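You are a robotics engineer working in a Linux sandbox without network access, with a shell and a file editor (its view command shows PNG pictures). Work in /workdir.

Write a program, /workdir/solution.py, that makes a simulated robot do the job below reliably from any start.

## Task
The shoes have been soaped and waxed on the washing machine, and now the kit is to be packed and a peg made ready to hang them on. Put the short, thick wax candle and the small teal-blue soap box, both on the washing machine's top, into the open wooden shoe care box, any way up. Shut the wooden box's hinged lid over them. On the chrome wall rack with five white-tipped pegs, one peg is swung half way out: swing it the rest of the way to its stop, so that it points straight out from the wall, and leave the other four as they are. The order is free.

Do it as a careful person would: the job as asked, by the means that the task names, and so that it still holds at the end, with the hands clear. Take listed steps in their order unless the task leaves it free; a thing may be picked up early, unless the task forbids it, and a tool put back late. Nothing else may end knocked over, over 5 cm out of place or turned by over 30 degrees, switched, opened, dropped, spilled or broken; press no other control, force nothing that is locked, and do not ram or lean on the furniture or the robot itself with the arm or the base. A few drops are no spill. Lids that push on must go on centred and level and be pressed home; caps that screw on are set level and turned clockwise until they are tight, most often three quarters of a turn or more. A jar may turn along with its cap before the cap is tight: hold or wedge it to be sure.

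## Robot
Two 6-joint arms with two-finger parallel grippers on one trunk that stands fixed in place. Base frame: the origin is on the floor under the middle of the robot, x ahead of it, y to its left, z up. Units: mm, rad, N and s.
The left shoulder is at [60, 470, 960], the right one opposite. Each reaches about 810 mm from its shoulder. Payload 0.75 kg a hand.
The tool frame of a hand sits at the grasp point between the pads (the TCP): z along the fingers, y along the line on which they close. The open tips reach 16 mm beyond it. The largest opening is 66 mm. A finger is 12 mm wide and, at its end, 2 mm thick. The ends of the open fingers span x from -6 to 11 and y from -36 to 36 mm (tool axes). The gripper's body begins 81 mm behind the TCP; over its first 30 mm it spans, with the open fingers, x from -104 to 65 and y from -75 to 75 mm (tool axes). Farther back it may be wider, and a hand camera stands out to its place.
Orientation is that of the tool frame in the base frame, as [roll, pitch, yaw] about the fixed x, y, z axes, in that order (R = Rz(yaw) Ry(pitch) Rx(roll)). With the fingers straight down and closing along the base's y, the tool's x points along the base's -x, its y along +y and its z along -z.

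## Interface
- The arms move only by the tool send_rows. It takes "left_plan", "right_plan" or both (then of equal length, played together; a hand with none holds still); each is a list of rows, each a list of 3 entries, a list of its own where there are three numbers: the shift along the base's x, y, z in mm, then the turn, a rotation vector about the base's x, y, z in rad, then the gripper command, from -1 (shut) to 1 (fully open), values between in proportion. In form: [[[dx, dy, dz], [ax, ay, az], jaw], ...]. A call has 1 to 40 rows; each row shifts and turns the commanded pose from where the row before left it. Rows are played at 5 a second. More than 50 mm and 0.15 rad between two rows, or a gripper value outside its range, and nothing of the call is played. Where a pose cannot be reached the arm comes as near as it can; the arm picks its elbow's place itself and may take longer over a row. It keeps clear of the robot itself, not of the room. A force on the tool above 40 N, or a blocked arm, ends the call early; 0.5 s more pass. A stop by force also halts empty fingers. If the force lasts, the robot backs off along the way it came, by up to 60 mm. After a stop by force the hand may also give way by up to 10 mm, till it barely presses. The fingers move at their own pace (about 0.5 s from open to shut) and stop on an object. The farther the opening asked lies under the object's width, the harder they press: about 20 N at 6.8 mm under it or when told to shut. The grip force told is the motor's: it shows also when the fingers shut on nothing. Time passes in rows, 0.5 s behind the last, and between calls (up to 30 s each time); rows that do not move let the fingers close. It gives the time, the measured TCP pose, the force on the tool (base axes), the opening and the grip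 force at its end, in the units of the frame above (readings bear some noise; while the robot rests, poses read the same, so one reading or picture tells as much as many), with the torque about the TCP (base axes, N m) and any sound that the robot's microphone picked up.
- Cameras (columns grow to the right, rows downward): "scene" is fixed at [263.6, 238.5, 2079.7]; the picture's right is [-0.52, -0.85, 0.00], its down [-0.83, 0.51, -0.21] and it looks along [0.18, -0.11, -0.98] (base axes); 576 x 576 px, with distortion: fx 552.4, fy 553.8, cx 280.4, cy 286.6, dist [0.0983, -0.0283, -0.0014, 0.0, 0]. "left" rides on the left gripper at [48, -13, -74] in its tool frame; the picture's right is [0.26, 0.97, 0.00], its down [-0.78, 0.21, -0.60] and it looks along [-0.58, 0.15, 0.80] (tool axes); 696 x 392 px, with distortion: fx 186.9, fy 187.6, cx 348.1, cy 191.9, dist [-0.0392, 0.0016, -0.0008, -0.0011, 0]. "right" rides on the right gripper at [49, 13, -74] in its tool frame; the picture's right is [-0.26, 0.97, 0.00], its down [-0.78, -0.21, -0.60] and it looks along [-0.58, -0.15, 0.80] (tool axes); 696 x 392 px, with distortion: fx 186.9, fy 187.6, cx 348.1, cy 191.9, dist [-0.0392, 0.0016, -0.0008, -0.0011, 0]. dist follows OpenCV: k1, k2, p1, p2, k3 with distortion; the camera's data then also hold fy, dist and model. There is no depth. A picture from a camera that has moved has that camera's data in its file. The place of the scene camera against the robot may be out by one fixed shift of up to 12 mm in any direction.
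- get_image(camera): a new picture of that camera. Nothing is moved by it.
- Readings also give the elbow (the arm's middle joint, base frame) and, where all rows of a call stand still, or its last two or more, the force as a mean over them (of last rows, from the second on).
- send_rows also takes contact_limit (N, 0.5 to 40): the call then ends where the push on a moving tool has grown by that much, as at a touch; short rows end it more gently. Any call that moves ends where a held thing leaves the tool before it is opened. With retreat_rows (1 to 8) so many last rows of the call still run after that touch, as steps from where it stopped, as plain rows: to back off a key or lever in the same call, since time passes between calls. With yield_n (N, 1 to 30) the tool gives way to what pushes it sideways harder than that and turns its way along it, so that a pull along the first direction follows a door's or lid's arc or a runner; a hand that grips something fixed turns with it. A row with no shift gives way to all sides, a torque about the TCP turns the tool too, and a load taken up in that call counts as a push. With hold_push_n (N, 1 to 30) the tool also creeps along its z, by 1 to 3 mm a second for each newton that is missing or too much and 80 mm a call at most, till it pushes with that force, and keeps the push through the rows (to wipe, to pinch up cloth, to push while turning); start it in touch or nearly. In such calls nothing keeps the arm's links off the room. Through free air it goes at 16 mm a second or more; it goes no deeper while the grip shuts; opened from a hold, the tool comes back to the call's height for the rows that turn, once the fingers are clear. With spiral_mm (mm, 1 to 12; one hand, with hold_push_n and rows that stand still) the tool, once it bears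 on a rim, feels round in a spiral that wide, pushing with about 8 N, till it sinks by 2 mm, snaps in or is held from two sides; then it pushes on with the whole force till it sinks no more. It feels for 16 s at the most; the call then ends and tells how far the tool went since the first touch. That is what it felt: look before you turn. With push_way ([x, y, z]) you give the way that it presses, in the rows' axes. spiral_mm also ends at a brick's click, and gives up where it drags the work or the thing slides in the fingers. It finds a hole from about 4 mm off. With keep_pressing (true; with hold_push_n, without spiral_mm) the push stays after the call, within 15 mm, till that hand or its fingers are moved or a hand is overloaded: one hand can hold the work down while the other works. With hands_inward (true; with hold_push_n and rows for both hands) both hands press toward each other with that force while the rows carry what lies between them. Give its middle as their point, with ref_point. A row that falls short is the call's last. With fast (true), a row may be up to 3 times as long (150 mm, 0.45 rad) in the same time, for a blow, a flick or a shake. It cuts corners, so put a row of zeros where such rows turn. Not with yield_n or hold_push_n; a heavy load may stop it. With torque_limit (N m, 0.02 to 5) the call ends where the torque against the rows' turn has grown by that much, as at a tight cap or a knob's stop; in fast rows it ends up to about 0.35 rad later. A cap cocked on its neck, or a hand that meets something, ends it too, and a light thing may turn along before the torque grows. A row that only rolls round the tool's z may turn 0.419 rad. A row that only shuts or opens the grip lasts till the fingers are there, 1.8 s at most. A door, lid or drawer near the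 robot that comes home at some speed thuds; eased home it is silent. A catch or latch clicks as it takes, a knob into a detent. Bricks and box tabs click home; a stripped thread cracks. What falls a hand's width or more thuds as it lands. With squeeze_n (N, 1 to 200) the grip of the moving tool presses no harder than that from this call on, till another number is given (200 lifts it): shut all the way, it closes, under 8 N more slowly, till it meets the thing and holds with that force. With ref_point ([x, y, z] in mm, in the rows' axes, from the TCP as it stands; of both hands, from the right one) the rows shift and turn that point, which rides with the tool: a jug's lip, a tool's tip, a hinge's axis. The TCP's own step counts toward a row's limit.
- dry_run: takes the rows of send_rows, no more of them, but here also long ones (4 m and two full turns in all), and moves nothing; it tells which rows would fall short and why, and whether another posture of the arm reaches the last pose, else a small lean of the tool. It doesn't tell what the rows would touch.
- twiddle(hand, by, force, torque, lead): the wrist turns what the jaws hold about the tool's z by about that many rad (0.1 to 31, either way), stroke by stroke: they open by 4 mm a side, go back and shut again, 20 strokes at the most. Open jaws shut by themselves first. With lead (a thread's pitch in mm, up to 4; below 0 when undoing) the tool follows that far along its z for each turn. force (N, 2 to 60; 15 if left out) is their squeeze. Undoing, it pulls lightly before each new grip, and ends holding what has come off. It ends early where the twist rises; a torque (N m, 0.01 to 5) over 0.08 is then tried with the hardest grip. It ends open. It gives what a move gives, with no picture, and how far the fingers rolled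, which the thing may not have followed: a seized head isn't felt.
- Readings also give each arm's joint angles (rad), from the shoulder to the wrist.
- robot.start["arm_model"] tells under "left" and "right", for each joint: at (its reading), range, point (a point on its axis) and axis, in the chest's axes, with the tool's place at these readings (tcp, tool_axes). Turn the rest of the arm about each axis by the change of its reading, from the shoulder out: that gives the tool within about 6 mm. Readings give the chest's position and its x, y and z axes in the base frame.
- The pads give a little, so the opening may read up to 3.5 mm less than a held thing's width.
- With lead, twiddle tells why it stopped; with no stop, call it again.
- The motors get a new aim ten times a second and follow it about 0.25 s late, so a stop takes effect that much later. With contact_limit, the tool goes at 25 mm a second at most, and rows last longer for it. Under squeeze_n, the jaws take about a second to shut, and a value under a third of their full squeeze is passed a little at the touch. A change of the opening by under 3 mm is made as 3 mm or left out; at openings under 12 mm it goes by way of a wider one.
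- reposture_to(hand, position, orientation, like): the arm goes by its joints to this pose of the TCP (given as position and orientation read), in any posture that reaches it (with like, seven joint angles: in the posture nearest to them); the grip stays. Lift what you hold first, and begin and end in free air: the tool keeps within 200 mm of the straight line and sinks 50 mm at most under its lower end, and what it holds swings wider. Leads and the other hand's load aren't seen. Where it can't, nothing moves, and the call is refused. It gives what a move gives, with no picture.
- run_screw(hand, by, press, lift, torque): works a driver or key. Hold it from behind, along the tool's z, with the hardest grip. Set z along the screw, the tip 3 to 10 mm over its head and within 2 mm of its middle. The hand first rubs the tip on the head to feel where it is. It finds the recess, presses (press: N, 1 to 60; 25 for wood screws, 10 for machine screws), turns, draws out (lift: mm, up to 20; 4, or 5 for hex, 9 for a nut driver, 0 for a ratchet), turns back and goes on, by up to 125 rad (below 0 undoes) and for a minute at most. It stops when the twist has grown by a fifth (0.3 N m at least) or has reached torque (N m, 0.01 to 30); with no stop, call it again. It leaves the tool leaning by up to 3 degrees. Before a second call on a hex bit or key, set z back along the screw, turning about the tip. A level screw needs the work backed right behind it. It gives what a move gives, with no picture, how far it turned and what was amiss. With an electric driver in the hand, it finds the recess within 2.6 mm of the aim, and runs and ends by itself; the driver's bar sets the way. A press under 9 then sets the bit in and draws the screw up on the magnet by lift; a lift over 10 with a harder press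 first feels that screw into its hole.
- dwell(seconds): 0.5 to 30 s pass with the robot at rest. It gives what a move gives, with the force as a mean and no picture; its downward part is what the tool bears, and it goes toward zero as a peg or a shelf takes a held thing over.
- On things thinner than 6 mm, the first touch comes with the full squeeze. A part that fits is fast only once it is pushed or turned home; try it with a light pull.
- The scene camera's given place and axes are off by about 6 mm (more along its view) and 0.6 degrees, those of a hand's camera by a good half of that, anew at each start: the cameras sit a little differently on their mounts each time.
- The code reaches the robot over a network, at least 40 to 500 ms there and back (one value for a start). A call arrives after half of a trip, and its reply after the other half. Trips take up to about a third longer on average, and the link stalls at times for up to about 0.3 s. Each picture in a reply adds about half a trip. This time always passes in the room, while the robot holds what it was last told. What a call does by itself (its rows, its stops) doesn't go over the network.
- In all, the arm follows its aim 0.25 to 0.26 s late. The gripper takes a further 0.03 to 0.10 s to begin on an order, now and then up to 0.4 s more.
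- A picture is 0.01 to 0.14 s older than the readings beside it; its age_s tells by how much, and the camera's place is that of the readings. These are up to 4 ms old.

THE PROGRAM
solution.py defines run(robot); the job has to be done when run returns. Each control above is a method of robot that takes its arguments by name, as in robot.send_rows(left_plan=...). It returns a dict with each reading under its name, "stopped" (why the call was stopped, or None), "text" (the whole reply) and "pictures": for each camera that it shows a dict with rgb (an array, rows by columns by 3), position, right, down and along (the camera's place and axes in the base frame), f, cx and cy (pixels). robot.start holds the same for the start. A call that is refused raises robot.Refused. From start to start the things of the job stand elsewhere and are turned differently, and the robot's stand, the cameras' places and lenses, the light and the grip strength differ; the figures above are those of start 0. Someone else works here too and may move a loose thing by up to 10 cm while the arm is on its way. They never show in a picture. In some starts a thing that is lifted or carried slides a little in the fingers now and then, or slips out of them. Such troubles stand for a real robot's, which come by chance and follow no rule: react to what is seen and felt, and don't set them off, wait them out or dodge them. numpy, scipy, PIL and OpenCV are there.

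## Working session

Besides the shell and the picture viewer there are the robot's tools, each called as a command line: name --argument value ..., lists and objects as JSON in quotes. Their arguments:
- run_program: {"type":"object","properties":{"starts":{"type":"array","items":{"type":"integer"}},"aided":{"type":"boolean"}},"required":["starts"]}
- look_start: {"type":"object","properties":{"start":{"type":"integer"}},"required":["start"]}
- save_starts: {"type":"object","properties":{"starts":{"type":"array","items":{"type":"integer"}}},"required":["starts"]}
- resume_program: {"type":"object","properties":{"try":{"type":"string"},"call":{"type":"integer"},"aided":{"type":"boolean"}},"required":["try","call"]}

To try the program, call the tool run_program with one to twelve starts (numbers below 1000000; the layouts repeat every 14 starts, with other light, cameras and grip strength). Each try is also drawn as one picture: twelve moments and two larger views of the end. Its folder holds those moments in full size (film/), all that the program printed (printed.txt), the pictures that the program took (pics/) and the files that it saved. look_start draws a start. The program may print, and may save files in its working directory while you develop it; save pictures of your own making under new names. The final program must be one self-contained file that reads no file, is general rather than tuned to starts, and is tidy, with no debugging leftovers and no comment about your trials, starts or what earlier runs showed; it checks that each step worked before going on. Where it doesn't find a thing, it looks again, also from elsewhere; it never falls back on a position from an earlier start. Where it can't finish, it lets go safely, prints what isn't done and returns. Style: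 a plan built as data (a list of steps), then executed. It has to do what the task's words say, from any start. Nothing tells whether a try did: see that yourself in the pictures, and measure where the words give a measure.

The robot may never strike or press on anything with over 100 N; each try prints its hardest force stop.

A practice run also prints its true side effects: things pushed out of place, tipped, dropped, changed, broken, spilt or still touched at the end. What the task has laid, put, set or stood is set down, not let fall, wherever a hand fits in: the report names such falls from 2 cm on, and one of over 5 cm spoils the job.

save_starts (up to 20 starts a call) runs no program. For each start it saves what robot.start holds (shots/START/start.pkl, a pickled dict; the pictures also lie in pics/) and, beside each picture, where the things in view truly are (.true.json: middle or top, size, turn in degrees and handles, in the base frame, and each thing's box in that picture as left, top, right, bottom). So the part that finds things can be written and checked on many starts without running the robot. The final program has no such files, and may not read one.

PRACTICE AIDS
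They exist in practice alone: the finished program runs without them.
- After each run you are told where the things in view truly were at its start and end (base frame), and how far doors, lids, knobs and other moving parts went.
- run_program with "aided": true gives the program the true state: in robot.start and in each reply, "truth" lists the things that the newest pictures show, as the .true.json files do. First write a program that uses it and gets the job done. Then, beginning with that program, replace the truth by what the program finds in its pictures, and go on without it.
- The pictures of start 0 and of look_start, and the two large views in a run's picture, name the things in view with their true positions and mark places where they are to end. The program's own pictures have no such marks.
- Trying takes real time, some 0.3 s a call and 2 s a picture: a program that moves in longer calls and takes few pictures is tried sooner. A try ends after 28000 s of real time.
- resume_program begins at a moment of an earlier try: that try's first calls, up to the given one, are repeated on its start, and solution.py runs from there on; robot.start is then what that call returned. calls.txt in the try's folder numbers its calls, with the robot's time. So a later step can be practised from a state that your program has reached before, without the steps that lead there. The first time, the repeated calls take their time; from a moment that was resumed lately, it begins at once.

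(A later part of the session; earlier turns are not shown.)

run_program --starts '[15,16,19,20,21,24]' --aided true

```text
start 15: the program ran to its end; ended at 167 s after 123 calls; force stops 0; side effects: none; picture: runs/009_start15/film.png
truly, at the start (base frame, mm): pillar candle middle [319.0, 379.0, 875.0], turned 157.0 degrees; shoe care box middle [397.0, 220.0, 910.0], turned 180.0 degrees; laundry soap box middle [508.0, 383.0, 880.0], turned 41.0 degrees; shoe care box lid middle [397.0, 125.0, 1046.0], turned to 100.0 degrees (shut 0.0, open 100.0); second towel arm middle [704.0, 56.0, 1165.0], turned to 45.0 degrees (shut 0.0, open 95.0); floor rag middle [420.0, 549.0, 862.0], its own corners [[423.0, 576.0, 853.0], [490.0, 458.0, 853.0], [287.0, 563.0, 855.0], [466.0, 669.0, 856.0]], 55% lying open; spark button middle [640.0, -440.0, 1230.0], slid to -0.0 (shut 0.0, open 3.0); water heater knob middle [630.0, -310.0, 1230.0], turned to 0.0 degrees (shut 0.0, open 130.0); washing machine program dial middle [256.0, 435.0, 776.0], turned to 0.0 degrees (shut 0.0, open 315.0); washing machine soap drawer middle [347.0, 616.0, 770.0], slid to 0.0 (shut 0.0, open 200.0)
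truly, at the end (base frame, mm): shoe care box middle [397.0, 220.0, 910.0], turned 180.0 degrees; shoe care box lid middle [397.0, 221.0, 974.0], turned to -0.0 degrees (shut 0.0, open 100.0); second towel arm middle [661.0, -63.0, 1165.0], turned to 95.0 degrees (shut 0.0, open 95.0); spark button middle [640.0, -440.0, 1230.0], slid to -0.0 (shut 0.0, open 3.0); floor rag middle [420.0, 549.0, 862.0], its own corners [[423.0, 576.0, 853.0], [490.0, 458.0, 853.0], [287.0, 563.0, 855.0], [466.0, 669.0, 856.0]], 55% lying open; water heater knob middle [630.0, -310.0, 1230.0], turned to 0.0 degrees (shut 0.0, open 130.0); washing machine program dial middle [256.0, 435.0, 776.0], turned to 0.0 degrees (shut 0.0, open 315.0); washing machine soap drawer middle [347.0, 616.0, 770.0], slid to 0.0 (shut 0.0, open 200.0)
truly, parts that move: shoe care box lid turns from 0 (shut) to 100 (open) degrees: 100 at the start, -0 to 100 on the way, -0 at the end; second towel arm turns from 0 (shut) to 95 (open) degrees: 45 at the start, 44.9 to 95 on the way, 95 at the end; spark button slides from 0 (shut) to 3 (open) mm: -0 at the start, -0 to -0 on the way, -0 at the end; water heater knob turns from 0 (shut) to 130 (open) degrees: 0 at the start, 0 to 0 on the way, 0 at the end; washing machine program dial turns from 0 (shut) to 315 (open) degrees: 0 at the start, 0 to 0 on the way, 0 at the end; washing machine soap drawer slides from 0 (shut) to 200 (open) mm: 0 at the start, 0 to 0 on the way, 0 at the end; lowest towel arm turns from 0 (shut) to 95 (open) degrees: 0 at the start, 0 to 0 on the way, 0 at the end; middle towel arm turns from 0 (shut) to 95 (open) degrees: 0 at the start, 0 to 0 on the way, 0 at the end
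All done.

start 16: the program ran to its end; ended at 217 s after 147 calls; force stops 0; side effects: none; picture: runs/009_start16/film.png
truly, at the start (base frame, mm): pillar candle middle [408.0, 277.0, 875.0], turned -21.0 degrees; shoe care box middle [420.0, 140.0, 910.0], turned 180.0 degrees; laundry soap box middle [561.0, 295.0, 880.0], turned 106.0 degrees; shoe care box lid middle [420.0, 45.0, 1046.0], turned to 100.0 degrees (shut 0.0, open 100.0); second towel arm middle [704.0, 6.0, 1165.0], turned to 45.0 degrees (shut 0.0, open 95.0); floor rag middle [420.0, 499.0, 862.0], its own corners [[423.0, 526.0, 853.0], [490.0, 408.0, 853.0], [287.0, 513.0, 855.0], [466.0, 619.0, 856.0]], 55% lying open; spark button middle [640.0, -490.0, 1230.0], slid to -0.0 (shut 0.0, open 3.0); water heater knob middle [630.0, -360.0, 1230.0], turned to 0.0 degrees (shut 0.0, open 130.0); washing machine program dial middle [256.0, 385.0, 776.0], turned to 0.0 degrees (shut 0.0, open 315.0); washing machine soap drawer middle [347.0, 566.0, 770.0], slid to 0.0 (shut 0.0, open 200.0)
truly, at the end (base frame, mm): shoe care box middle [420.0, 140.0, 910.0], turned 180.0 degrees; shoe care box lid middle [420.0, 141.0, 974.0], turned to -0.0 degrees (shut 0.0, open 100.0); second towel arm middle [661.0, -113.0, 1165.0], turned to 95.0 degrees (shut 0.0, open 95.0); floor rag middle [420.0, 499.0, 862.0], its own corners [[423.0, 526.0, 853.0], [490.0, 408.0, 853.0], [287.0, 513.0, 855.0], [466.0, 619.0, 856.0]], 55% lying open; spark button middle [640.0, -490.0, 1230.0], slid to -0.0 (shut 0.0, open 3.0); water heater knob middle [630.0, -360.0, 1230.0], turned to 0.0 degrees (shut 0.0, open 130.0); washing machine program dial middle [256.0, 385.0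, 776.0], turned to 0.0 degrees (shut 0.0, open 315.0); washing machine soap drawer middle [347.0, 566.0, 770.0], slid to 0.0 (shut 0.0, open 200.0)
truly, parts that move: shoe care box lid turns from 0 (shut) to 100 (open) degrees: 100 at the start, 0 to 100 on the way, -0 at the end; second towel arm turns from 0 (shut) to 95 (open) degrees: 45 at the start, 45 to 95 on the way, 95 at the end; spark button slides from 0 (shut) to 3 (open) mm: -0 at the start, -0 to -0 on the way, -0 at the end; water heater knob turns from 0 (shut) to 130 (open) degrees: 0 at the start, 0 to 0 on the way, 0 at the end; washing machine program dial turns from 0 (shut) to 315 (open) degrees: 0 at the start, 0 to 0 on the way, 0 at the end; washing machine soap drawer slides from 0 (shut) to 200 (open) mm: 0 at the start, 0 to 0 on the way, 0 at the end; lowest towel arm turns from 0 (shut) to 95 (open) degrees: 0 at the start, 0 to 0 on the way, 0 at the end; middle towel arm turns from 0 (shut) to 95 (open) degrees: 0 at the start, 0 to 0 on the way, 0 at the end
All done.

start 19: the program ran to its end; ended at 196 s after 122 calls; force stops 0; side effects: none; picture: runs/009_start19/film.png
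truly, at the start (base frame, mm): pillar candle middle [307.0, 343.0, 875.0], turned 40.0 degrees; shoe care box middle [391.0, 220.0, 910.0], turned 180.0 degrees; laundry soap box middle [444.0, 339.0, 880.0], turned 174.0 degrees; shoe care box lid middle [391.0, 125.0, 1046.0], turned to 100.0 degrees (shut 0.0, open 100.0); second towel arm middle [704.0, 56.0, 1165.0], turned to 45.0 degrees (shut 0.0, open 95.0); floor rag middle [420.0, 549.0, 862.0], its own corners [[423.0, 576.0, 853.0], [490.0, 458.0, 853.0], [287.0, 563.0, 855.0], [466.0, 669.0, 856.0]], 55% lying open; washing machine program dial middle [256.0, 435.0, 776.0], turned to 0.0 degrees (shut 0.0, open 315.0); washing machine soap drawer middle [347.0, 616.0, 770.0], slid to 0.0 (shut 0.0, open 200.0); washing machine power button middle [264.0, 280.0, 760.0], slid to -0.0 (shut 0.0, open 2.0); washing powder bag middle [671.0, 580.0, 955.0], turned -90.0 degrees
truly, at the end (base frame, mm): shoe care box middle [391.0, 220.0, 910.0], turned 180.0 degrees; shoe care box lid middle [391.0, 221.0, 974.0], turned to -0.0 degrees (shut 0.0, open 100.0); second towel arm middle [661.0, -63.0, 1165.0], turned to 95.0 degrees (shut 0.0, open 95.0); floor rag middle [420.0, 549.0, 862.0], its own corners [[423.0, 576.0, 853.0], [490.0, 458.0, 853.0], [287.0, 563.0, 855.0], [466.0, 669.0, 856.0]], 55% lying open; spark button middle [640.0, -440.0, 1230.0], slid to -0.0 (shut 0.0, open 3.0); water heater knob middle [630.0, -310.0, 1230.0], turned to 0.0 degrees (shut 0.0, open 130.0); washing machine program dial middle [256.0, 435.0, 776.0], turned to 0.0 degrees (shut 0.0, open 315.0); washing machine soap drawer middle [347.0, 616.0, 770.0], slid to 0.0 (shut 0.0, open 200.0)
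truly, parts that move: shoe care box lid turns from 0 (shut) to 100 (open) degrees: 100 at the start, -0 to 100 on the way, -0 at the end; second towel arm turns from 0 (shut) to 95 (open) degrees: 45 at the start, 45 to 95 on the way, 95 at the end; washing machine program dial turns from 0 (shut) to 315 (open) degrees: 0 at the start, 0 to 0 on the way, 0 at the end; washing machine soap drawer slides from 0 (shut) to 200 (open) mm: 0 at the start, 0 to 0 on the way, 0 at the end; washing machine power button slides from 0 (shut) to 2 (open) mm: -0 at the start, -0 to -0 on the way, -0 at the end; washing machine start button slides from 0 (shut) to 2 (open) mm: -0 at the start, -0 to -0 on the way, -0 at the end; lowest towel arm turns from 0 (shut) to 95 (open) degrees: 0 at the start, 0 to 0 on the way, 0 at the end; middle towel arm turns from 0 (shut) to 95 (open) degrees: 0 at the start, 0 to 0 on the way, 0 at the end
All done.

start 20: the program ran to its end; ended at 206 s after 126 calls; force stops 1, the hardest at 40 N; side effects: none; picture: runs/009_start20/film.png
truly, at the start (base frame, mm): pillar candle middle [279.0, 379.0, 875.0], turned -137.0 degrees; shoe care box middle [370.0, 192.0, 910.0], turned 180.0 degrees; laundry soap box middle [436.0, 337.0, 880.0], turned -74.0 degrees; shoe care box lid middle [370.0, 97.0, 1046.0], turned to 100.0 degrees (shut 0.0, open 100.0); second towel arm middle [654.0, 56.0, 1165.0], turned to 45.0 degrees (shut 0.0, open 95.0); spark button middle [590.0, -440.0, 1230.0], slid to -0.0 (shut 0.0, open 3.0); floor rag middle [370.0, 549.0, 862.0], its own corners [[373.0, 576.0, 853.0], [440.0, 458.0, 853.0], [237.0, 563.0, 855.0], [416.0, 669.0, 856.0]], 55% lying open; water heater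 knob middle [580.0, -310.0, 1230.0], turned to 0.0 degrees (shut 0.0, open 130.0); washing machine program dial middle [206.0, 435.0, 776.0], turned to 0.0 degrees (shut 0.0, open 315.0); washing machine soap drawer middle [297.0, 616.0, 770.0], slid to 0.0 (shut 0.0, open 200.0); washing powder bag middle [650.0, 552.0, 955.0], turned -90.0 degrees
truly, at the end (base frame, mm): shoe care box middle [370.0, 192.0, 910.0], turned -180.0 degrees; shoe care box lid middle [370.0, 193.0, 974.0], turned to -0.0 degrees (shut 0.0, open 100.0); second towel arm middle [611.0, -63.0, 1165.0], turned to 95.0 degrees (shut 0.0, open 95.0); spark button middle [590.0, -440.0, 1230.0], slid to -0.0 (shut 0.0, open 3.0); water heater knob middle [580.0, -310.0, 1230.0], turned to 0.0 degrees (shut 0.0, open 130.0); floor rag middle [370.0, 549.0, 862.0], its own corners [[373.0, 576.0, 853.0], [440.0, 458.0, 853.0], [237.0, 563.0, 855.0], [416.0, 669.0, 856.0]], 55% lying open; washing machine program dial middle [206.0, 435.0, 776.0], turned to 0.0 degrees (shut 0.0, open 315.0); washing powder bag middle [650.0, 552.0, 955.0], turned -90.0 degrees; washing machine soap drawer middle [297.0, 616.0, 770.0], slid to 0.0 (shut 0.0, open 200.0)
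truly, parts that move: shoe care box lid turns from 0 (shut) to 100 (open) degrees: 100 at the start, -0 to 100 on the way, -0 at the end; second towel arm turns from 0 (shut) to 95 (open) degrees: 45 at the start, 45 to 95 on the way, 95 at the end; spark button slides from 0 (shut) to 3 (open) mm: -0 at the start, -0 to -0 on the way, -0 at the end; water heater knob turns from 0 (shut) to 130 (open) degrees: 0 at the start, 0 to 0 on the way, 0 at the end; washing machine program dial turns from 0 (shut) to 315 (open) degrees: 0 at the start, 0 to 0 on the way, 0 at the end; washing machine soap drawer slides from 0 (shut) to 200 (open) mm: 0 at the start, 0 to 0 on the way, 0 at the end; lowest towel arm turns from 0 (shut) to 95 (open) degrees: 0 at the start, 0 to 0 on the way, 0 at the end; middle towel arm turns from 0 (shut) to 95 (open) degrees: 0 at the start, 0 to 0 on the way, 0 at the end
Trouble: the soap is no longer under the hand.
  at call 12
All done.

start 21: the program ran to its end; ended at 173 s after 106 calls; force stops 1, the hardest at 40 N; side effects: none; picture: runs/009_start21/film.png
truly, at the start (base frame, mm): pillar candle middle [387.0, 312.0, 875.0], turned -107.0 degrees; shoe care box middle [420.0, 135.0, 910.0], turned -180.0 degrees; laundry soap box middle [477.0, 282.0, 880.0], turned 98.0 degrees; shoe care box lid middle [420.0, 40.0, 1046.0], turned to 100.0 degrees (shut 0.0, open 100.0); second towel arm middle [704.0, 6.0, 1165.0], turned to 45.0 degrees (shut 0.0, open 95.0); floor rag middle [420.0, 499.0, 862.0], its own corners [[423.0, 526.0, 853.0], [490.0, 408.0, 853.0], [287.0, 513.0, 855.0], [466.0, 619.0, 856.0]], 55% lying open; spark button middle [640.0, -490.0, 1230.0], slid to -0.0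 (shut 0.0, open 3.0); water heater knob middle [630.0, -360.0, 1230.0], turned to 0.0 degrees (shut 0.0, open 130.0); washing machine program dial middle [256.0, 385.0, 776.0], turned to 0.0 degrees (shut 0.0, open 315.0); washing machine soap drawer middle [347.0, 566.0, 770.0], slid to 0.0 (shut 0.0, open 200.0)
truly, at the end (base frame, mm): shoe care box middle [420.0, 135.0, 910.0], turned -180.0 degrees; shoe care box lid middle [420.0, 136.0, 974.0], turned to -0.0 degrees (shut 0.0, open 100.0); second towel arm middle [661.0, -113.0, 1165.0], turned to 95.0 degrees (shut 0.0, open 95.0); floor rag middle [420.0, 499.0, 862.0], its own corners [[423.0, 526.0, 853.0], [490.0, 408.0, 853.0], [287.0, 513.0, 855.0], [466.0, 619.0, 856.0]], 55% lying open; spark button middle [640.0, -490.0, 1230.0], slid to -0.0 (shut 0.0, open 3.0); water heater knob middle [630.0, -360.0, 1230.0], turned to 0.0 degrees (shut 0.0, open 130.0); washing machine program dial middle [256.0, 385.0, 776.0], turned to 0.0 degrees (shut 0.0, open 315.0)
truly, parts that move: shoe care box lid turns from 0 (shut) to 100 (open) degrees: 100 at the start, -0 to 100 on the way, -0 at the end; second towel arm turns from 0 (shut) to 95 (open) degrees: 45 at the start, 45 to 95 on the way, 95 at the end; spark button slides from 0 (shut) to 3 (open) mm: -0 at the start, -0 to -0 on the way, -0 at the end; water heater knob turns from 0 (shut) to 130 (open) degrees: 0 at the start, 0 to 0 on the way, 0 at the end; washing machine program dial turns from 0 (shut) to 315 (open) degrees: 0 at the start, 0 to 0 on the way, 0 at the end; washing machine soap drawer slides from 0 (shut) to 200 (open) mm: 0 at the start, 0 to 0 on the way, 0 at the end; lowest towel arm turns from 0 (shut) to 95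 (open) degrees: 0 at the start, 0 to 0 on the way, 0 at the end; middle towel arm turns from 0 (shut) to 95 (open) degrees: 0 at the start, 0 to 0 on the way, 0 at the end
All done.

start 24: the program ran to its end; ended at 179 s after 124 calls; force stops 0; side effects: none; picture: runs/009_start24/film.png
truly, at the start (base frame, mm): pillar candle middle [324.0, 343.0, 875.0], turned 166.0 degrees; shoe care box middle [392.0, 153.0, 910.0], turned -177.0 degrees; laundry soap box middle [474.0, 282.0, 880.0], turned -13.0 degrees; shoe care box lid middle [397.0, 59.0, 1046.0], turned to 100.0 degrees (shut 0.0, open 100.0); second towel arm middle [704.0, 6.0, 1165.0], turned to 45.0 degrees (shut 0.0, open 95.0); floor rag middle [420.0, 499.0, 862.0], its own corners [[423.0, 526.0, 853.0], [490.0, 408.0, 853.0], [287.0, 513.0, 855.0], [466.0, 619.0, 856.0]], 55% lying open; washing machine program dial middle [256.0, 385.0, 776.0], turned to 0.0 degrees (shut 0.0, open 315.0); washing machine soap drawer middle [347.0, 566.0, 770.0], slid to 0.0 (shut 0.0, open 200.0)
truly, at the end (base frame, mm): shoe care box middle [392.0, 153.0, 910.0], turned -177.0 degrees; shoe care box lid middle [392.0, 154.0, 974.0], turned to -0.0 degrees (shut 0.0, open 100.0); second towel arm middle [661.0, -113.0, 1165.0], turned to 95.0 degrees (shut 0.0, open 95.0); floor rag middle [420.0, 499.0, 862.0], its own corners [[423.0, 526.0, 853.0], [490.0, 408.0, 853.0], [287.0, 513.0, 855.0], [466.0, 619.0, 856.0]], 55% lying open; washing machine program dial middle [256.0, 385.0, 776.0], turned to 0.0 degrees (shut 0.0, open 315.0)
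truly, parts that move: shoe care box lid turns from 0 (shut) to 100 (open) degrees: 100 at the start, -0 to 100 on the way, -0 at the end; second towel arm turns from 0 (shut) to 95 (open) degrees: 45 at the start, 45 to 95 on the way, 95 at the end; washing machine program dial turns from 0 (shut) to 315 (open) degrees: 0 at the start, 0 to 0 on the way, 0 at the end; washing machine soap drawer slides from 0 (shut) to 200 (open) mm: 0 at the start, 0 to 0 on the way, 0 at the end; washing machine start button slides from 0 (shut) to 2 (open) mm: -0 at the start, -0 to -0 on the way, -0 at the end; lowest towel arm turns from 0 (shut) to 95 (open) degrees: 0 at the start, 0 to 0 on the way, 0 at the end; middle towel arm turns from 0 (shut) to 95 (open) degrees: 0 at the start, 0 to 0 on the way, 0 at the end; fourth towel arm turns from 0 (shut) to 95 (open) degrees: 0 at the start, 0 to 0 on the way, 0 at the end
All done.
```

```bash
cd /workdir; ls; ls dev; wc -l dev/p*.py solution.py; cat dev/build.sh
```

```text
dev
pics
runs
shots
solution.py
start0
base0.py
build.sh
cal.py
crops.py
dbg1.py
dbg2.py
dbg3.py
dbg4.py
dbg5.py
ed.py
errs.pkl
fing.py
fit0.py
fit1.py
fric.py
lag.py
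lagfit.py
lib.py
mont.py
p1_geometry.py
p2_vision.py
p3_world.py
p4_arm.py
p5_plans.py
p6_job.py
p9_debug.py
replay.py
tplan.py
tr.sh
tscene.py
   221 dev/p1_geometry.py
   168 dev/p2_vision.py
   376 dev/p3_world.py
   224 dev/p4_arm.py
   160 dev/p5_plans.py
   311 dev/p6_job.py
    76 dev/p9_debug.py
  1536 solution.py
  3072 total
#!/bin/sh
cd /workdir/dev
cat p1_geometry.py p2_vision.py p3_world.py p4_arm.py p5_plans.py p6_job.py > ../solution.py
[ "$1" = debug ] && sed 's/ and f.f_code.co_filename == __file__//' p9_debug.py >> ../solution.py
python3 -m py_compile ../solution.py && rm -rf ../__pycache__; wc -l ../solution.py
```

```bash
cd /workdir/dev; cat p1_geometry.py p2_vision.py
```

```text
"""Pack the soap box and the candle, shut the wooden box and swing the peg out.

The things are known by their shapes and colours. Their outlines are fitted to every
picture, which tells both where they are and where the hand truly is. Grasps, places
and routes are then searched for against that model. Units are mm and rad.
"""
import copy
import itertools
from collections import namedtuple

import cv2
import numpy as np
from scipy import ndimage
from scipy.spatial import ConvexHull
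from scipy.spatial.transform import Rotation

DEG = np.pi / 180
UP = np.array([0.0, 0.0, 1.0])
FINGERS_DOWN = np.diag([-1.0, 1.0, -1.0])


class Trouble(Exception):
    """A step did not work out."""


def require(condition, otherwise):
    if not condition:
        raise Trouble(otherwise)


# ---------------------------------------------------------------- geometry

def turn(vector):
    return cv2.Rodrigues(np.asarray(vector, float))[0]


def rx(angle):
    return turn([angle, 0, 0])


def ry(angle):
    return turn([0, angle, 0])


def rz(angle):
    return turn([0, 0, angle])


def bearing(vector):
    return np.arctan2(vector[1], vector[0])


def length(vector):
    return np.linalg.norm(vector, axis=-1)


def ramp(value, low, high):
    return np.clip((value - low) / (high - low), 0, 1)


class Pose(namedtuple("Pose", "p R")):
    """A place and an orientation."""

    def carry(self, points):
        return np.asarray(points, float) @ self.R.T + self.p

    def local(self, points):
        return (points - self.p) @ self.R

    def times(self, other):
        return Pose(self.carry(other.p), self.R @ other.R)

    def inverse(self):
        return Pose(-self.p @ self.R, self.R.T)

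    def shifted(self, shift):
        return Pose(self.p + shift, self.R)

    def backed(self, distance):
        return self.shifted(-distance * self.R[:, 2])

    def moved(self, change):
        """The pose after a shift and a turn about its own place, six numbers in all."""
        return Pose(self.p + change[:3], turn(change[3:]) @ self.R)

    def to(self, other):
        """The shift and turn that lead to the other pose."""
        return np.r_[other.p - self.p, Rotation.from_matrix(other.R @ self.R.T).as_rotvec()]

    def line(self, other, count):
        return [self.moved(self.to(other) * t) for t in np.linspace(0, 1, count + 1)[1:]]


class Shape:
    """A convex solid, with points along its edges and throughout its volume."""

    def __init__(self, corners, spacing=8.0):
        self.corners = np.array(corners, float)
        self.low, self.high = self.corners.min(0), self.corners.max(0)
        self.middle, self.radius = (self.low + self.high) / 2, length(self.high - self.low) / 2
        hull = ConvexHull(self.corners)
        self.planes = np.unique(hull.equations.round(5), axis=0)
        normals, samples = hull.equations[:, :3], []
        for face, neighbours in enumerate(hull.neighbors):
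            for k, other in enumerate(neighbours):
                if other > face and normals[face] @ normals[other] < 0.9999:
                    a, b = self.corners[np.delete(hull.simplices[face], k)]
                    count = max(1, round(length(b - a) / spacing))
                    samples += [(a + t * (b - a), (b - a) / length(b - a), normals[face], normals[other])
                                for t in (np.arange(count) + 0.5) / count]
        self.edge, self.tangent, self.normal_a, self.normal_b = np.array(samples).transpose(1, 0, 2)
        grid = np.array(list(itertools.product(*(
            np.linspace(a, b, int((b - a) / max(spacing, 16)) + 2) for a, b in zip(self.low, self.high)))))
        inside = (grid @ self.planes[:, :3].T + self.planes[:, 3]).max(1) < 0.1
        self.cloud = np.vstack([self.corners, self.edge, grid[inside]])

    def hit(self, origin, rays):
        """How far each ray goes before it enters the solid."""
        facing = rays @ self.planes[:, :3].T
        reach = -(self.planes[:, :3] @ origin + self.planes[:, 3]) / np.where(facing == 0, 1e-9, facing)
        enter = np.where(facing < 0, reach, -np.inf).max(1)
        leave = np.where(facing >= 0, reach, np.inf).min(1)
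        return np.where((enter < leave) & (leave > 0), np.maximum(enter, 0), np.inf)

    def distance(self, points):
        """The signed distance of each point from the solid's bounding block."""
        beyond = np.maximum(self.low - points, points - self.high)
        return length(np.maximum(beyond, 0)) + np.minimum(beyond.max(1), 0)


def block(xs, ys, zs, spacing=8.0):
    return Shape(list(itertools.product(xs, ys, zs)), spacing)


def cylinder(radius, zs, spacing=6.0):
    return Shape([(radius * np.cos(a), radius * np.sin(a), z)
                  for a in np.arange(24) * 15 * DEG for z in zs], spacing)


def finger(side, grow=0.0):
    """The wedge of one finger in the tool frame, with the gripper shut."""
    levels = [(16 + grow, -0.5, 9.5, 0, 2), (-45, -21, 27, 3, 27), (-81, -28, 27, 4, 28)]
    return Shape([(x, side * y, z) for z, x0, x1, y0, y1 in levels
                  for x in (x0 - grow, x1 + grow) for y in (y0 - grow, y1 + grow)])


Body = namedtuple("Body", "name shape pose")


def clearance(movers, obstacles, enough):
    """The least distance between two groups of bodies, if it is under what is enough."""
    middles = np.array([m.pose.carry(m.shape.middle) for m in movers])
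    radii = np.array([m.shape.radius for m in movers])
    for _, shape, pose in obstacles:
        for mover, bound in zip(movers, shape.distance(pose.local(middles)) - radii):
            if bound < enough:
                enough = min(enough, shape.distance(pose.local(mover.pose.carry(mover.shape.cloud))).min())
    return enough


def best_of(options, merit, most, needed):
    """Of (cost, option) pairs, the option with the greatest merit less cost. Merit must exceed what is needed."""
    best, best_net = None, -np.inf
    for cost, option in sorted(options, key=lambda pair: pair[0]):
        floor = max(best_net + cost, needed)
        if floor >= most:
            break
        value = merit(option, floor)
        if value > floor:
            best, best_net = option, value - cost
    return best


def least(values, floor=-np.inf):
    """The least of the values; it stops at the first that is no more than the floor."""
    lowest = np.inf
    for value in values:
        lowest = min(lowest, value)
        if lowest <= floor:
            break
    return lowest


# The wooden box: origin under its middle, x along its length, hinge on the +y side.
BOX_INSIDE = np.array([120.0, 65.0])
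BOX_FLOOR, BOX_RIM = 6.0, 120.0
BOX_WALLS = [block((-128.6, 128.6), (65, 74.2), (0, BOX_RIM)),
             block((-128.6, 128.6), (-74.2, -65), (0, BOX_RIM)),
             block((120, 128.6), (-74.2, 74.2), (0, BOX_RIM)),
             block((-128.6, -120), (-74.2, 74.2), (0, BOX_RIM))]
BOX_BOTTOM = block((-126, 126), (-72, 72), (1, BOX_FLOOR), 300)
HINGE = np.array([0.0, 77.0, BOX_RIM])
LID_WIDTH, LID_THICKNESS, LID_OPEN = 152.0, 8.0, 100 * DEG
LID = block((-130, 130), (-LID_WIDTH, -1), (0.5, LID_THICKNESS - 0.5))
CLASP = block((-25, 25), (-LID_WIDTH - 14, -LID_WIDTH), (-14, 10))
WORKTOP_HEIGHT, LOW_CLUTTER = 850.0, 45.0
GROUND = block((-2000, 2000), (-2000, 2000), (-500, 0), 5000)

# The loose things: their shape about their middle, and the ways in which they can rest.
SHAPES = {"soap": block((-44.2, 44.2), (-19.2, 19.2), (-30.2, 30.2), 5), "candle": cylinder(21.0, (-24.8, 24.8))}
RESTS = {"soap": [np.eye(3), rx(90 * DEG), ry(90 * DEG)], "candle": [np.eye(3), ry(90 * DEG)]}
PRINTED = {"soap": np.array([0.0, 1.0, 0.0])}  # the two faces across this axis bear print, not the thing's colour

# The peg: origin in its white tip, x along it towards its pivot.
PEG_LENGTH, PEG_RADIUS, TIP_RADIUS = 350.0, 5.7, 8.0
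PEG_STOP = 5 * DEG  # the rack's stop lies a little beyond square to the wall
PEG = block((-9, PEG_LENGTH), (-8, 8), (-8, 8), 50)
TIP = np.array([(x, radius * np.cos(a), radius * np.sin(a)) for a in np.arange(36) * 10 * DEG
                for x, radius in ((-6.5, 6), (-4.5, TIP_RADIUS), (4.5, TIP_RADIUS), (6.5, 6))])

# The hand in the tool frame, and the links of the arm, each with z along it.
FULL_OPENING = 66.0
FINGERTIP, PAD = np.array([4.5, 0.0, 16.0]), np.array([4.0, 0.0, 0.0])
FINGERS = {side: finger(side) for side in (-1, 1)}
FINGER_SHADES = {side: finger(side, 3.0) for side in (-1, 1)}
FINGER_OUTLINE = np.array([[-21.8, 5.6, -50], [-0.3, 0.2, 16], [9.5, 0.6, 16], [17.0, 15.9, -20]])
PALM = [block((-32, 32), (-75, 75), (-113, -81), 12), block((-106, -32), (-27, 27), (-150, -81), 12),
        block((-30, 30), (-38, 38), (-220, -113), 12)]
HAND_CAMERA = block((32, 65), (-26, 26), (-108, -74), 12)
FOREARM = [block((-20, 20), (-24, 24), (-40, 200), 12), block((-23, 23), (-39, 39), (200, 320), 12)]
UPPER_ARM = block((-45, 45), (-45, 45), (0, 340), 50)


# ---------------------------------------------------------------- pictures

class View:
    """One picture, with its lens and with maps of how well each pixel fits each colour."""

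    def __init__(self, camera, picture):
        self.camera = camera
        u, _, v = np.linalg.svd(np.array([picture["right"], picture["down"], picture["along"]], float).T)
        self.given = Pose(np.array(picture["position"], float), u @ v)
        self.focus = np.array([picture["f"], picture.get("fy", picture["f"])], float)
        self.centre = np.array([picture["cx"], picture["cy"]], float)
        self.dist = np.array(picture.get("dist", np.zeros(5)), float)
        self.rgb = cv2.GaussianBlur(np.asarray(picture["rgb"], np.float32), (0, 0), 0.8) + 6
        red, green, blue = np.log(self.rgb).transpose(2, 0, 1)
        warm, leafy, light = red - blue, green - (red + blue) / 2, self.rgb.mean(2)
        plain = abs(warm) < max(0.35, np.percentile(abs(warm), 20))
        pale = plain & (light >= np.percentile(light[plain], 65))
        warm, leafy = warm - np.median(warm[pale]), leafy - np.median(leafy[pale])
        self.light, self.warm = light / np.median(light[pale]), warm
        self.maps = {
            "box": ramp(warm, 0.25, 0.6) * ramp(leafy, 0.3, 0.2),
            "soap": ramp(-warm, 0.12, 0.5) * ramp(leafy, -0.1, -0.03) * ramp(leafy, 0.25, 0.17),
            "candle": (np.clip(warm, -0.05, 0.25) * 3.5 + 0.5) * np.minimum(self.light, 1.7) * ramp(warm, 0.55, 0.4),
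            "peg": np.minimum(self.light, 2.0) * ramp(warm, 0.55, 0.4) * ramp(warm, -0.25, -0.05),
            "hand": ramp(self.light, 0.55, 0.25) * ramp(abs(warm), 0.45, 0.25)}

    def project(self, eye, points):
        seen = eye.local(np.atleast_2d(points))
        x, y = seen[:, :2].T / np.maximum(seen[:, 2], 1e-3)
        r2 = x * x + y * y
        k1, k2, p1, p2, k3 = self.dist
        radial = 1 + r2 * (k1 + r2 * (k2 + r2 * k3))
        pixels = np.c_[x * radial + 2 * p1 * x * y + p2 * (r2 + 2 * x * x),
                       y * radial + 2 * p2 * x * y + p1 * (r2 + 2 * y * y)] * self.focus + self.centre
        pixels[(r2 > 1.6 * np.sum((self.centre / self.focus) ** 2)) | (seen[:, 2] < 5)] = -1000
        return pixels

    def rays(self, eye, pixels):
        lens = np.array([[self.focus[0], 0, self.centre[0]], [0, self.focus[1], self.centre[1]], [0, 0, 1]])
        flat = cv2.undistortPointsIter(np.array(pixels, float).reshape(-1, 1, 2), lens, self.dist,
                                       None, None, (cv2.TERM_CRITERIA_COUNT, 20, 0))[:, 0]
        rays = np.c_[flat, np.ones(len(flat))] @ eye.R.T
        return rays / length(rays)[:, None]

    def shows(self, pixels):
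        return np.all((pixels > 4) & (pixels < np.array(self.light.shape[::-1]) - 5), axis=-1)

    @staticmethod
    def read(image, pixels):
        return ndimage.map_coordinates(image, [pixels[..., 1], pixels[..., 0]], order=1, mode="nearest")

    def outward(self, eye, points, tangents, away):
        """Where edge points fall in the picture, and the way across each edge on the given side."""
        pixels = self.project(eye, points)
        along = self.project(eye, points + 0.5 * tangents) - pixels
        across = np.c_[along[:, 1], -along[:, 0]] / (length(along)[:, None] + 1e-9)
        side = np.sum((self.project(eye, points + 0.5 * away) - pixels) * across, axis=1)
        return pixels, across * np.sign(side)[:, None]

    def edges(self, name, pixels, across, reach):
        """On each line across an outline: where the named colour ends, and whether it does."""
        steps = np.arange(-reach - 4, reach + 4.1, 0.5)
        lines = pixels[:, None] + across[:, None] * steps[:, None]
        fall = -2 * ndimage.gaussian_filter1d(self.read(self.maps[name], lines), 2, order=1, axis=1)
        fall *= (abs(steps) <= reach) * (1 - 0.4 * (steps / reach) ** 2)
        best, rows = fall.argmax(1), np.arange(len(lines))
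        colours = np.stack([self.read(self.rgb[..., c], lines) for c in range(3)], axis=-1)
        change = colours[rows, np.maximum(best - 6, 0)] - colours[rows, best + 6]
        slope = -ndimage.gaussian_filter1d(np.sum(colours * change[:, None], axis=2), 1.5, order=1, axis=1)
        weight = np.maximum(slope, 0) ** 3 * (abs(steps - steps[best, None]) <= 2.5) + 1e-9 * (fall > 0)
        offset = weight @ steps / (weight.sum(1) + 1e-12)
        return pixels + across * offset[:, None], fall[rows, best] > 0.04

    def cap_scores(self, rims, across):
        """For each of many outlines: how well it runs along edges and encloses a smooth patch of creamy white."""
        nx, ny = across.T
        normal = tangential = 0
        for channel in np.log(self.rgb).transpose(2, 0, 1):
            dy, dx = (self.read(slope, rims) for slope in np.gradient(channel))
            normal, tangential = normal + (dx * nx + dy * ny) ** 2, tangential + (dx * ny - dy * nx) ** 2
        edge = np.maximum(np.sqrt(normal) - 1.5 * np.sqrt(tangential), 0)
        middles = rims.mean(1, keepdims=True)
        inner = middles + np.hstack([0.6 * (rims - middles)[:, ::2], 0.3 * (rims - middles)[:, ::4]])
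        rough, warm, light = (self.read(image, inner).mean(1) for image in (
            np.hypot(*np.gradient(np.log(self.light))), self.warm, self.light))
        return (np.mean(edge / (edge + 0.03), axis=1) * ramp(rough * length(rims - middles).mean(1), 1.8, 0.6)
                * ramp(warm, -0.1, 0.03) * ramp(warm, 0.5, 0.3) * ramp(light, 0.35, 0.7))

    @staticmethod
    def spots(image, radius, count, sides=slice(6, 11)):
        """The round patches of about this radius that stand out most from the brighter of their twelve sides."""
        smooth = cv2.GaussianBlur(image.astype(np.float32), (0, 0), max(0.3 * radius, 0.5))
        ring = np.sort([ndimage.shift(smooth, (1.5 * radius + 1.5) * np.array([np.sin(a), np.cos(a)]),
                                      order=0, mode="nearest") for a in np.arange(12) * 30 * DEG], axis=0)
        contrast = cv2.GaussianBlur(smooth - ring[sides].mean(0), (0, 0), max(0.3 * radius, 0.5))
        v, u = np.nonzero((contrast == ndimage.maximum_filter(contrast, int(2 * radius) + 1)) & (contrast > 0.04))
        order = np.argsort(-contrast[v, u])[:count]
        return np.c_[u, v][order].astype(float), contrast[v, u][order]

    def tips(self, radius, count):
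        return self.spots(self.maps["peg"], radius, count, slice(9, 11))

    def rod_contrast(self, eye, tip, heading, shades):
        """How clearly a peg with this tip and heading stands out from both sides, and how much of it shows."""
        way = rz(heading)[:, 0]
        points = tip + np.linspace(20, 0.7 * PEG_LENGTH, 30)[:, None] * way
        points = points[self.shows(self.project(eye, points)) & unshaded(eye.p, points, shades)]
        if len(points) < 8:
            return 0.0
        side = np.cross(way, points - eye.p)
        side *= PEG_RADIUS / length(side)[:, None]
        pixels = self.project(eye, points)
        half = self.project(eye, points + side) - pixels
        inner = self.read(self.light, pixels[:, None] + half[:, None] * np.linspace(-0.7, 0.7, 7)[:, None])
        rim = half * (1.2 + 2 / (length(half)[:, None] + 1e-6))
        one, other = self.read(self.light, pixels + rim), self.read(self.light, pixels - rim)
        ridge = np.maximum(inner.max(1) - np.maximum(one, other), 0) + np.maximum(np.minimum(one, other) - inner.min(1), 0)
        return float(np.mean(np.sqrt(np.minimum(ridge / (one + other), 0.3))) ** 2)


def depths(origin, rays, bodies):
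    """For each body and ray: how far the ray goes before it meets the body."""
    return np.array([b.shape.hit(b.pose.local(origin), rays @ b.pose.R) for b in bodies]
                    + [np.full(len(rays), 1e6)])


def unshaded(origin, points, bodies):
    distance = length(points - origin)
    return depths(origin, (points - origin) / distance[:, None], bodies).min(0) > distance - 2


def robust_fit(residuals, start, mean, spread, scale):
    """A few Gauss-Newton steps on pixel residuals under a Gaussian prior; gives the state and its covariance."""
    state, steps = start.copy(), 0.01 * np.sqrt(np.diag(spread))
    misfit = residuals(state)
    slopes = np.array([(residuals(state + step * unit) - misfit) / step
                       for step, unit in zip(steps, np.eye(len(state)))]).T
    prior = np.linalg.inv(spread)
    for _ in range(4):
        now = misfit + slopes @ (state - start)
        weight = 1 / (1 + (now / scale) ** 2) / (2 * scale) ** 2
        information = slopes.T @ (slopes * weight[:, None]) + prior
        state -= np.linalg.solve(information, slopes.T @ (weight * now) + prior @ (state - mean))
    return state, np.linalg.inv(information)


def camera_mount(view, tool, opening):
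    """Where a hand camera sits in the tool frame, found from the outline of the fingers in its picture."""
    given, change = tool.inverse().times(view.given), np.zeros(6)
    points, tangents, away = [], [], []
    for side in (-1, 1):
        corners = (FINGER_OUTLINE + [0, opening / 2, 0]) * [1, side, 1]
        for a, b, count in zip(corners, corners[1:], (22, 3, 14)):
            points += list(np.linspace(a, b, count + 2)[1:-1])
            tangents += [(b - a) / length(b - a)] * count
            away += [((a + b) / 2 - corners.mean(0)) / 20] * count
    points, spread = np.array(points), np.diag(np.repeat([3.5, 0.3 * DEG], 3) ** 2)
    for reach in (16, 12, 8, 5, 3, 3):
        pixels, across = view.outward(given.moved(change), points, np.array(tangents), np.array(away))
        found, good = view.edges("hand", pixels, across, reach)

        def residuals(x):
            return np.sum((view.project(given.moved(x), points) - found) * across, axis=1)[good]

        change, _ = robust_fit(residuals, change, np.zeros(6), spread, max(reach / 4, 0.7))
    return given.moved(change) if np.sum(abs(residuals(change)) < 1) > len(points) / 2 else given
```

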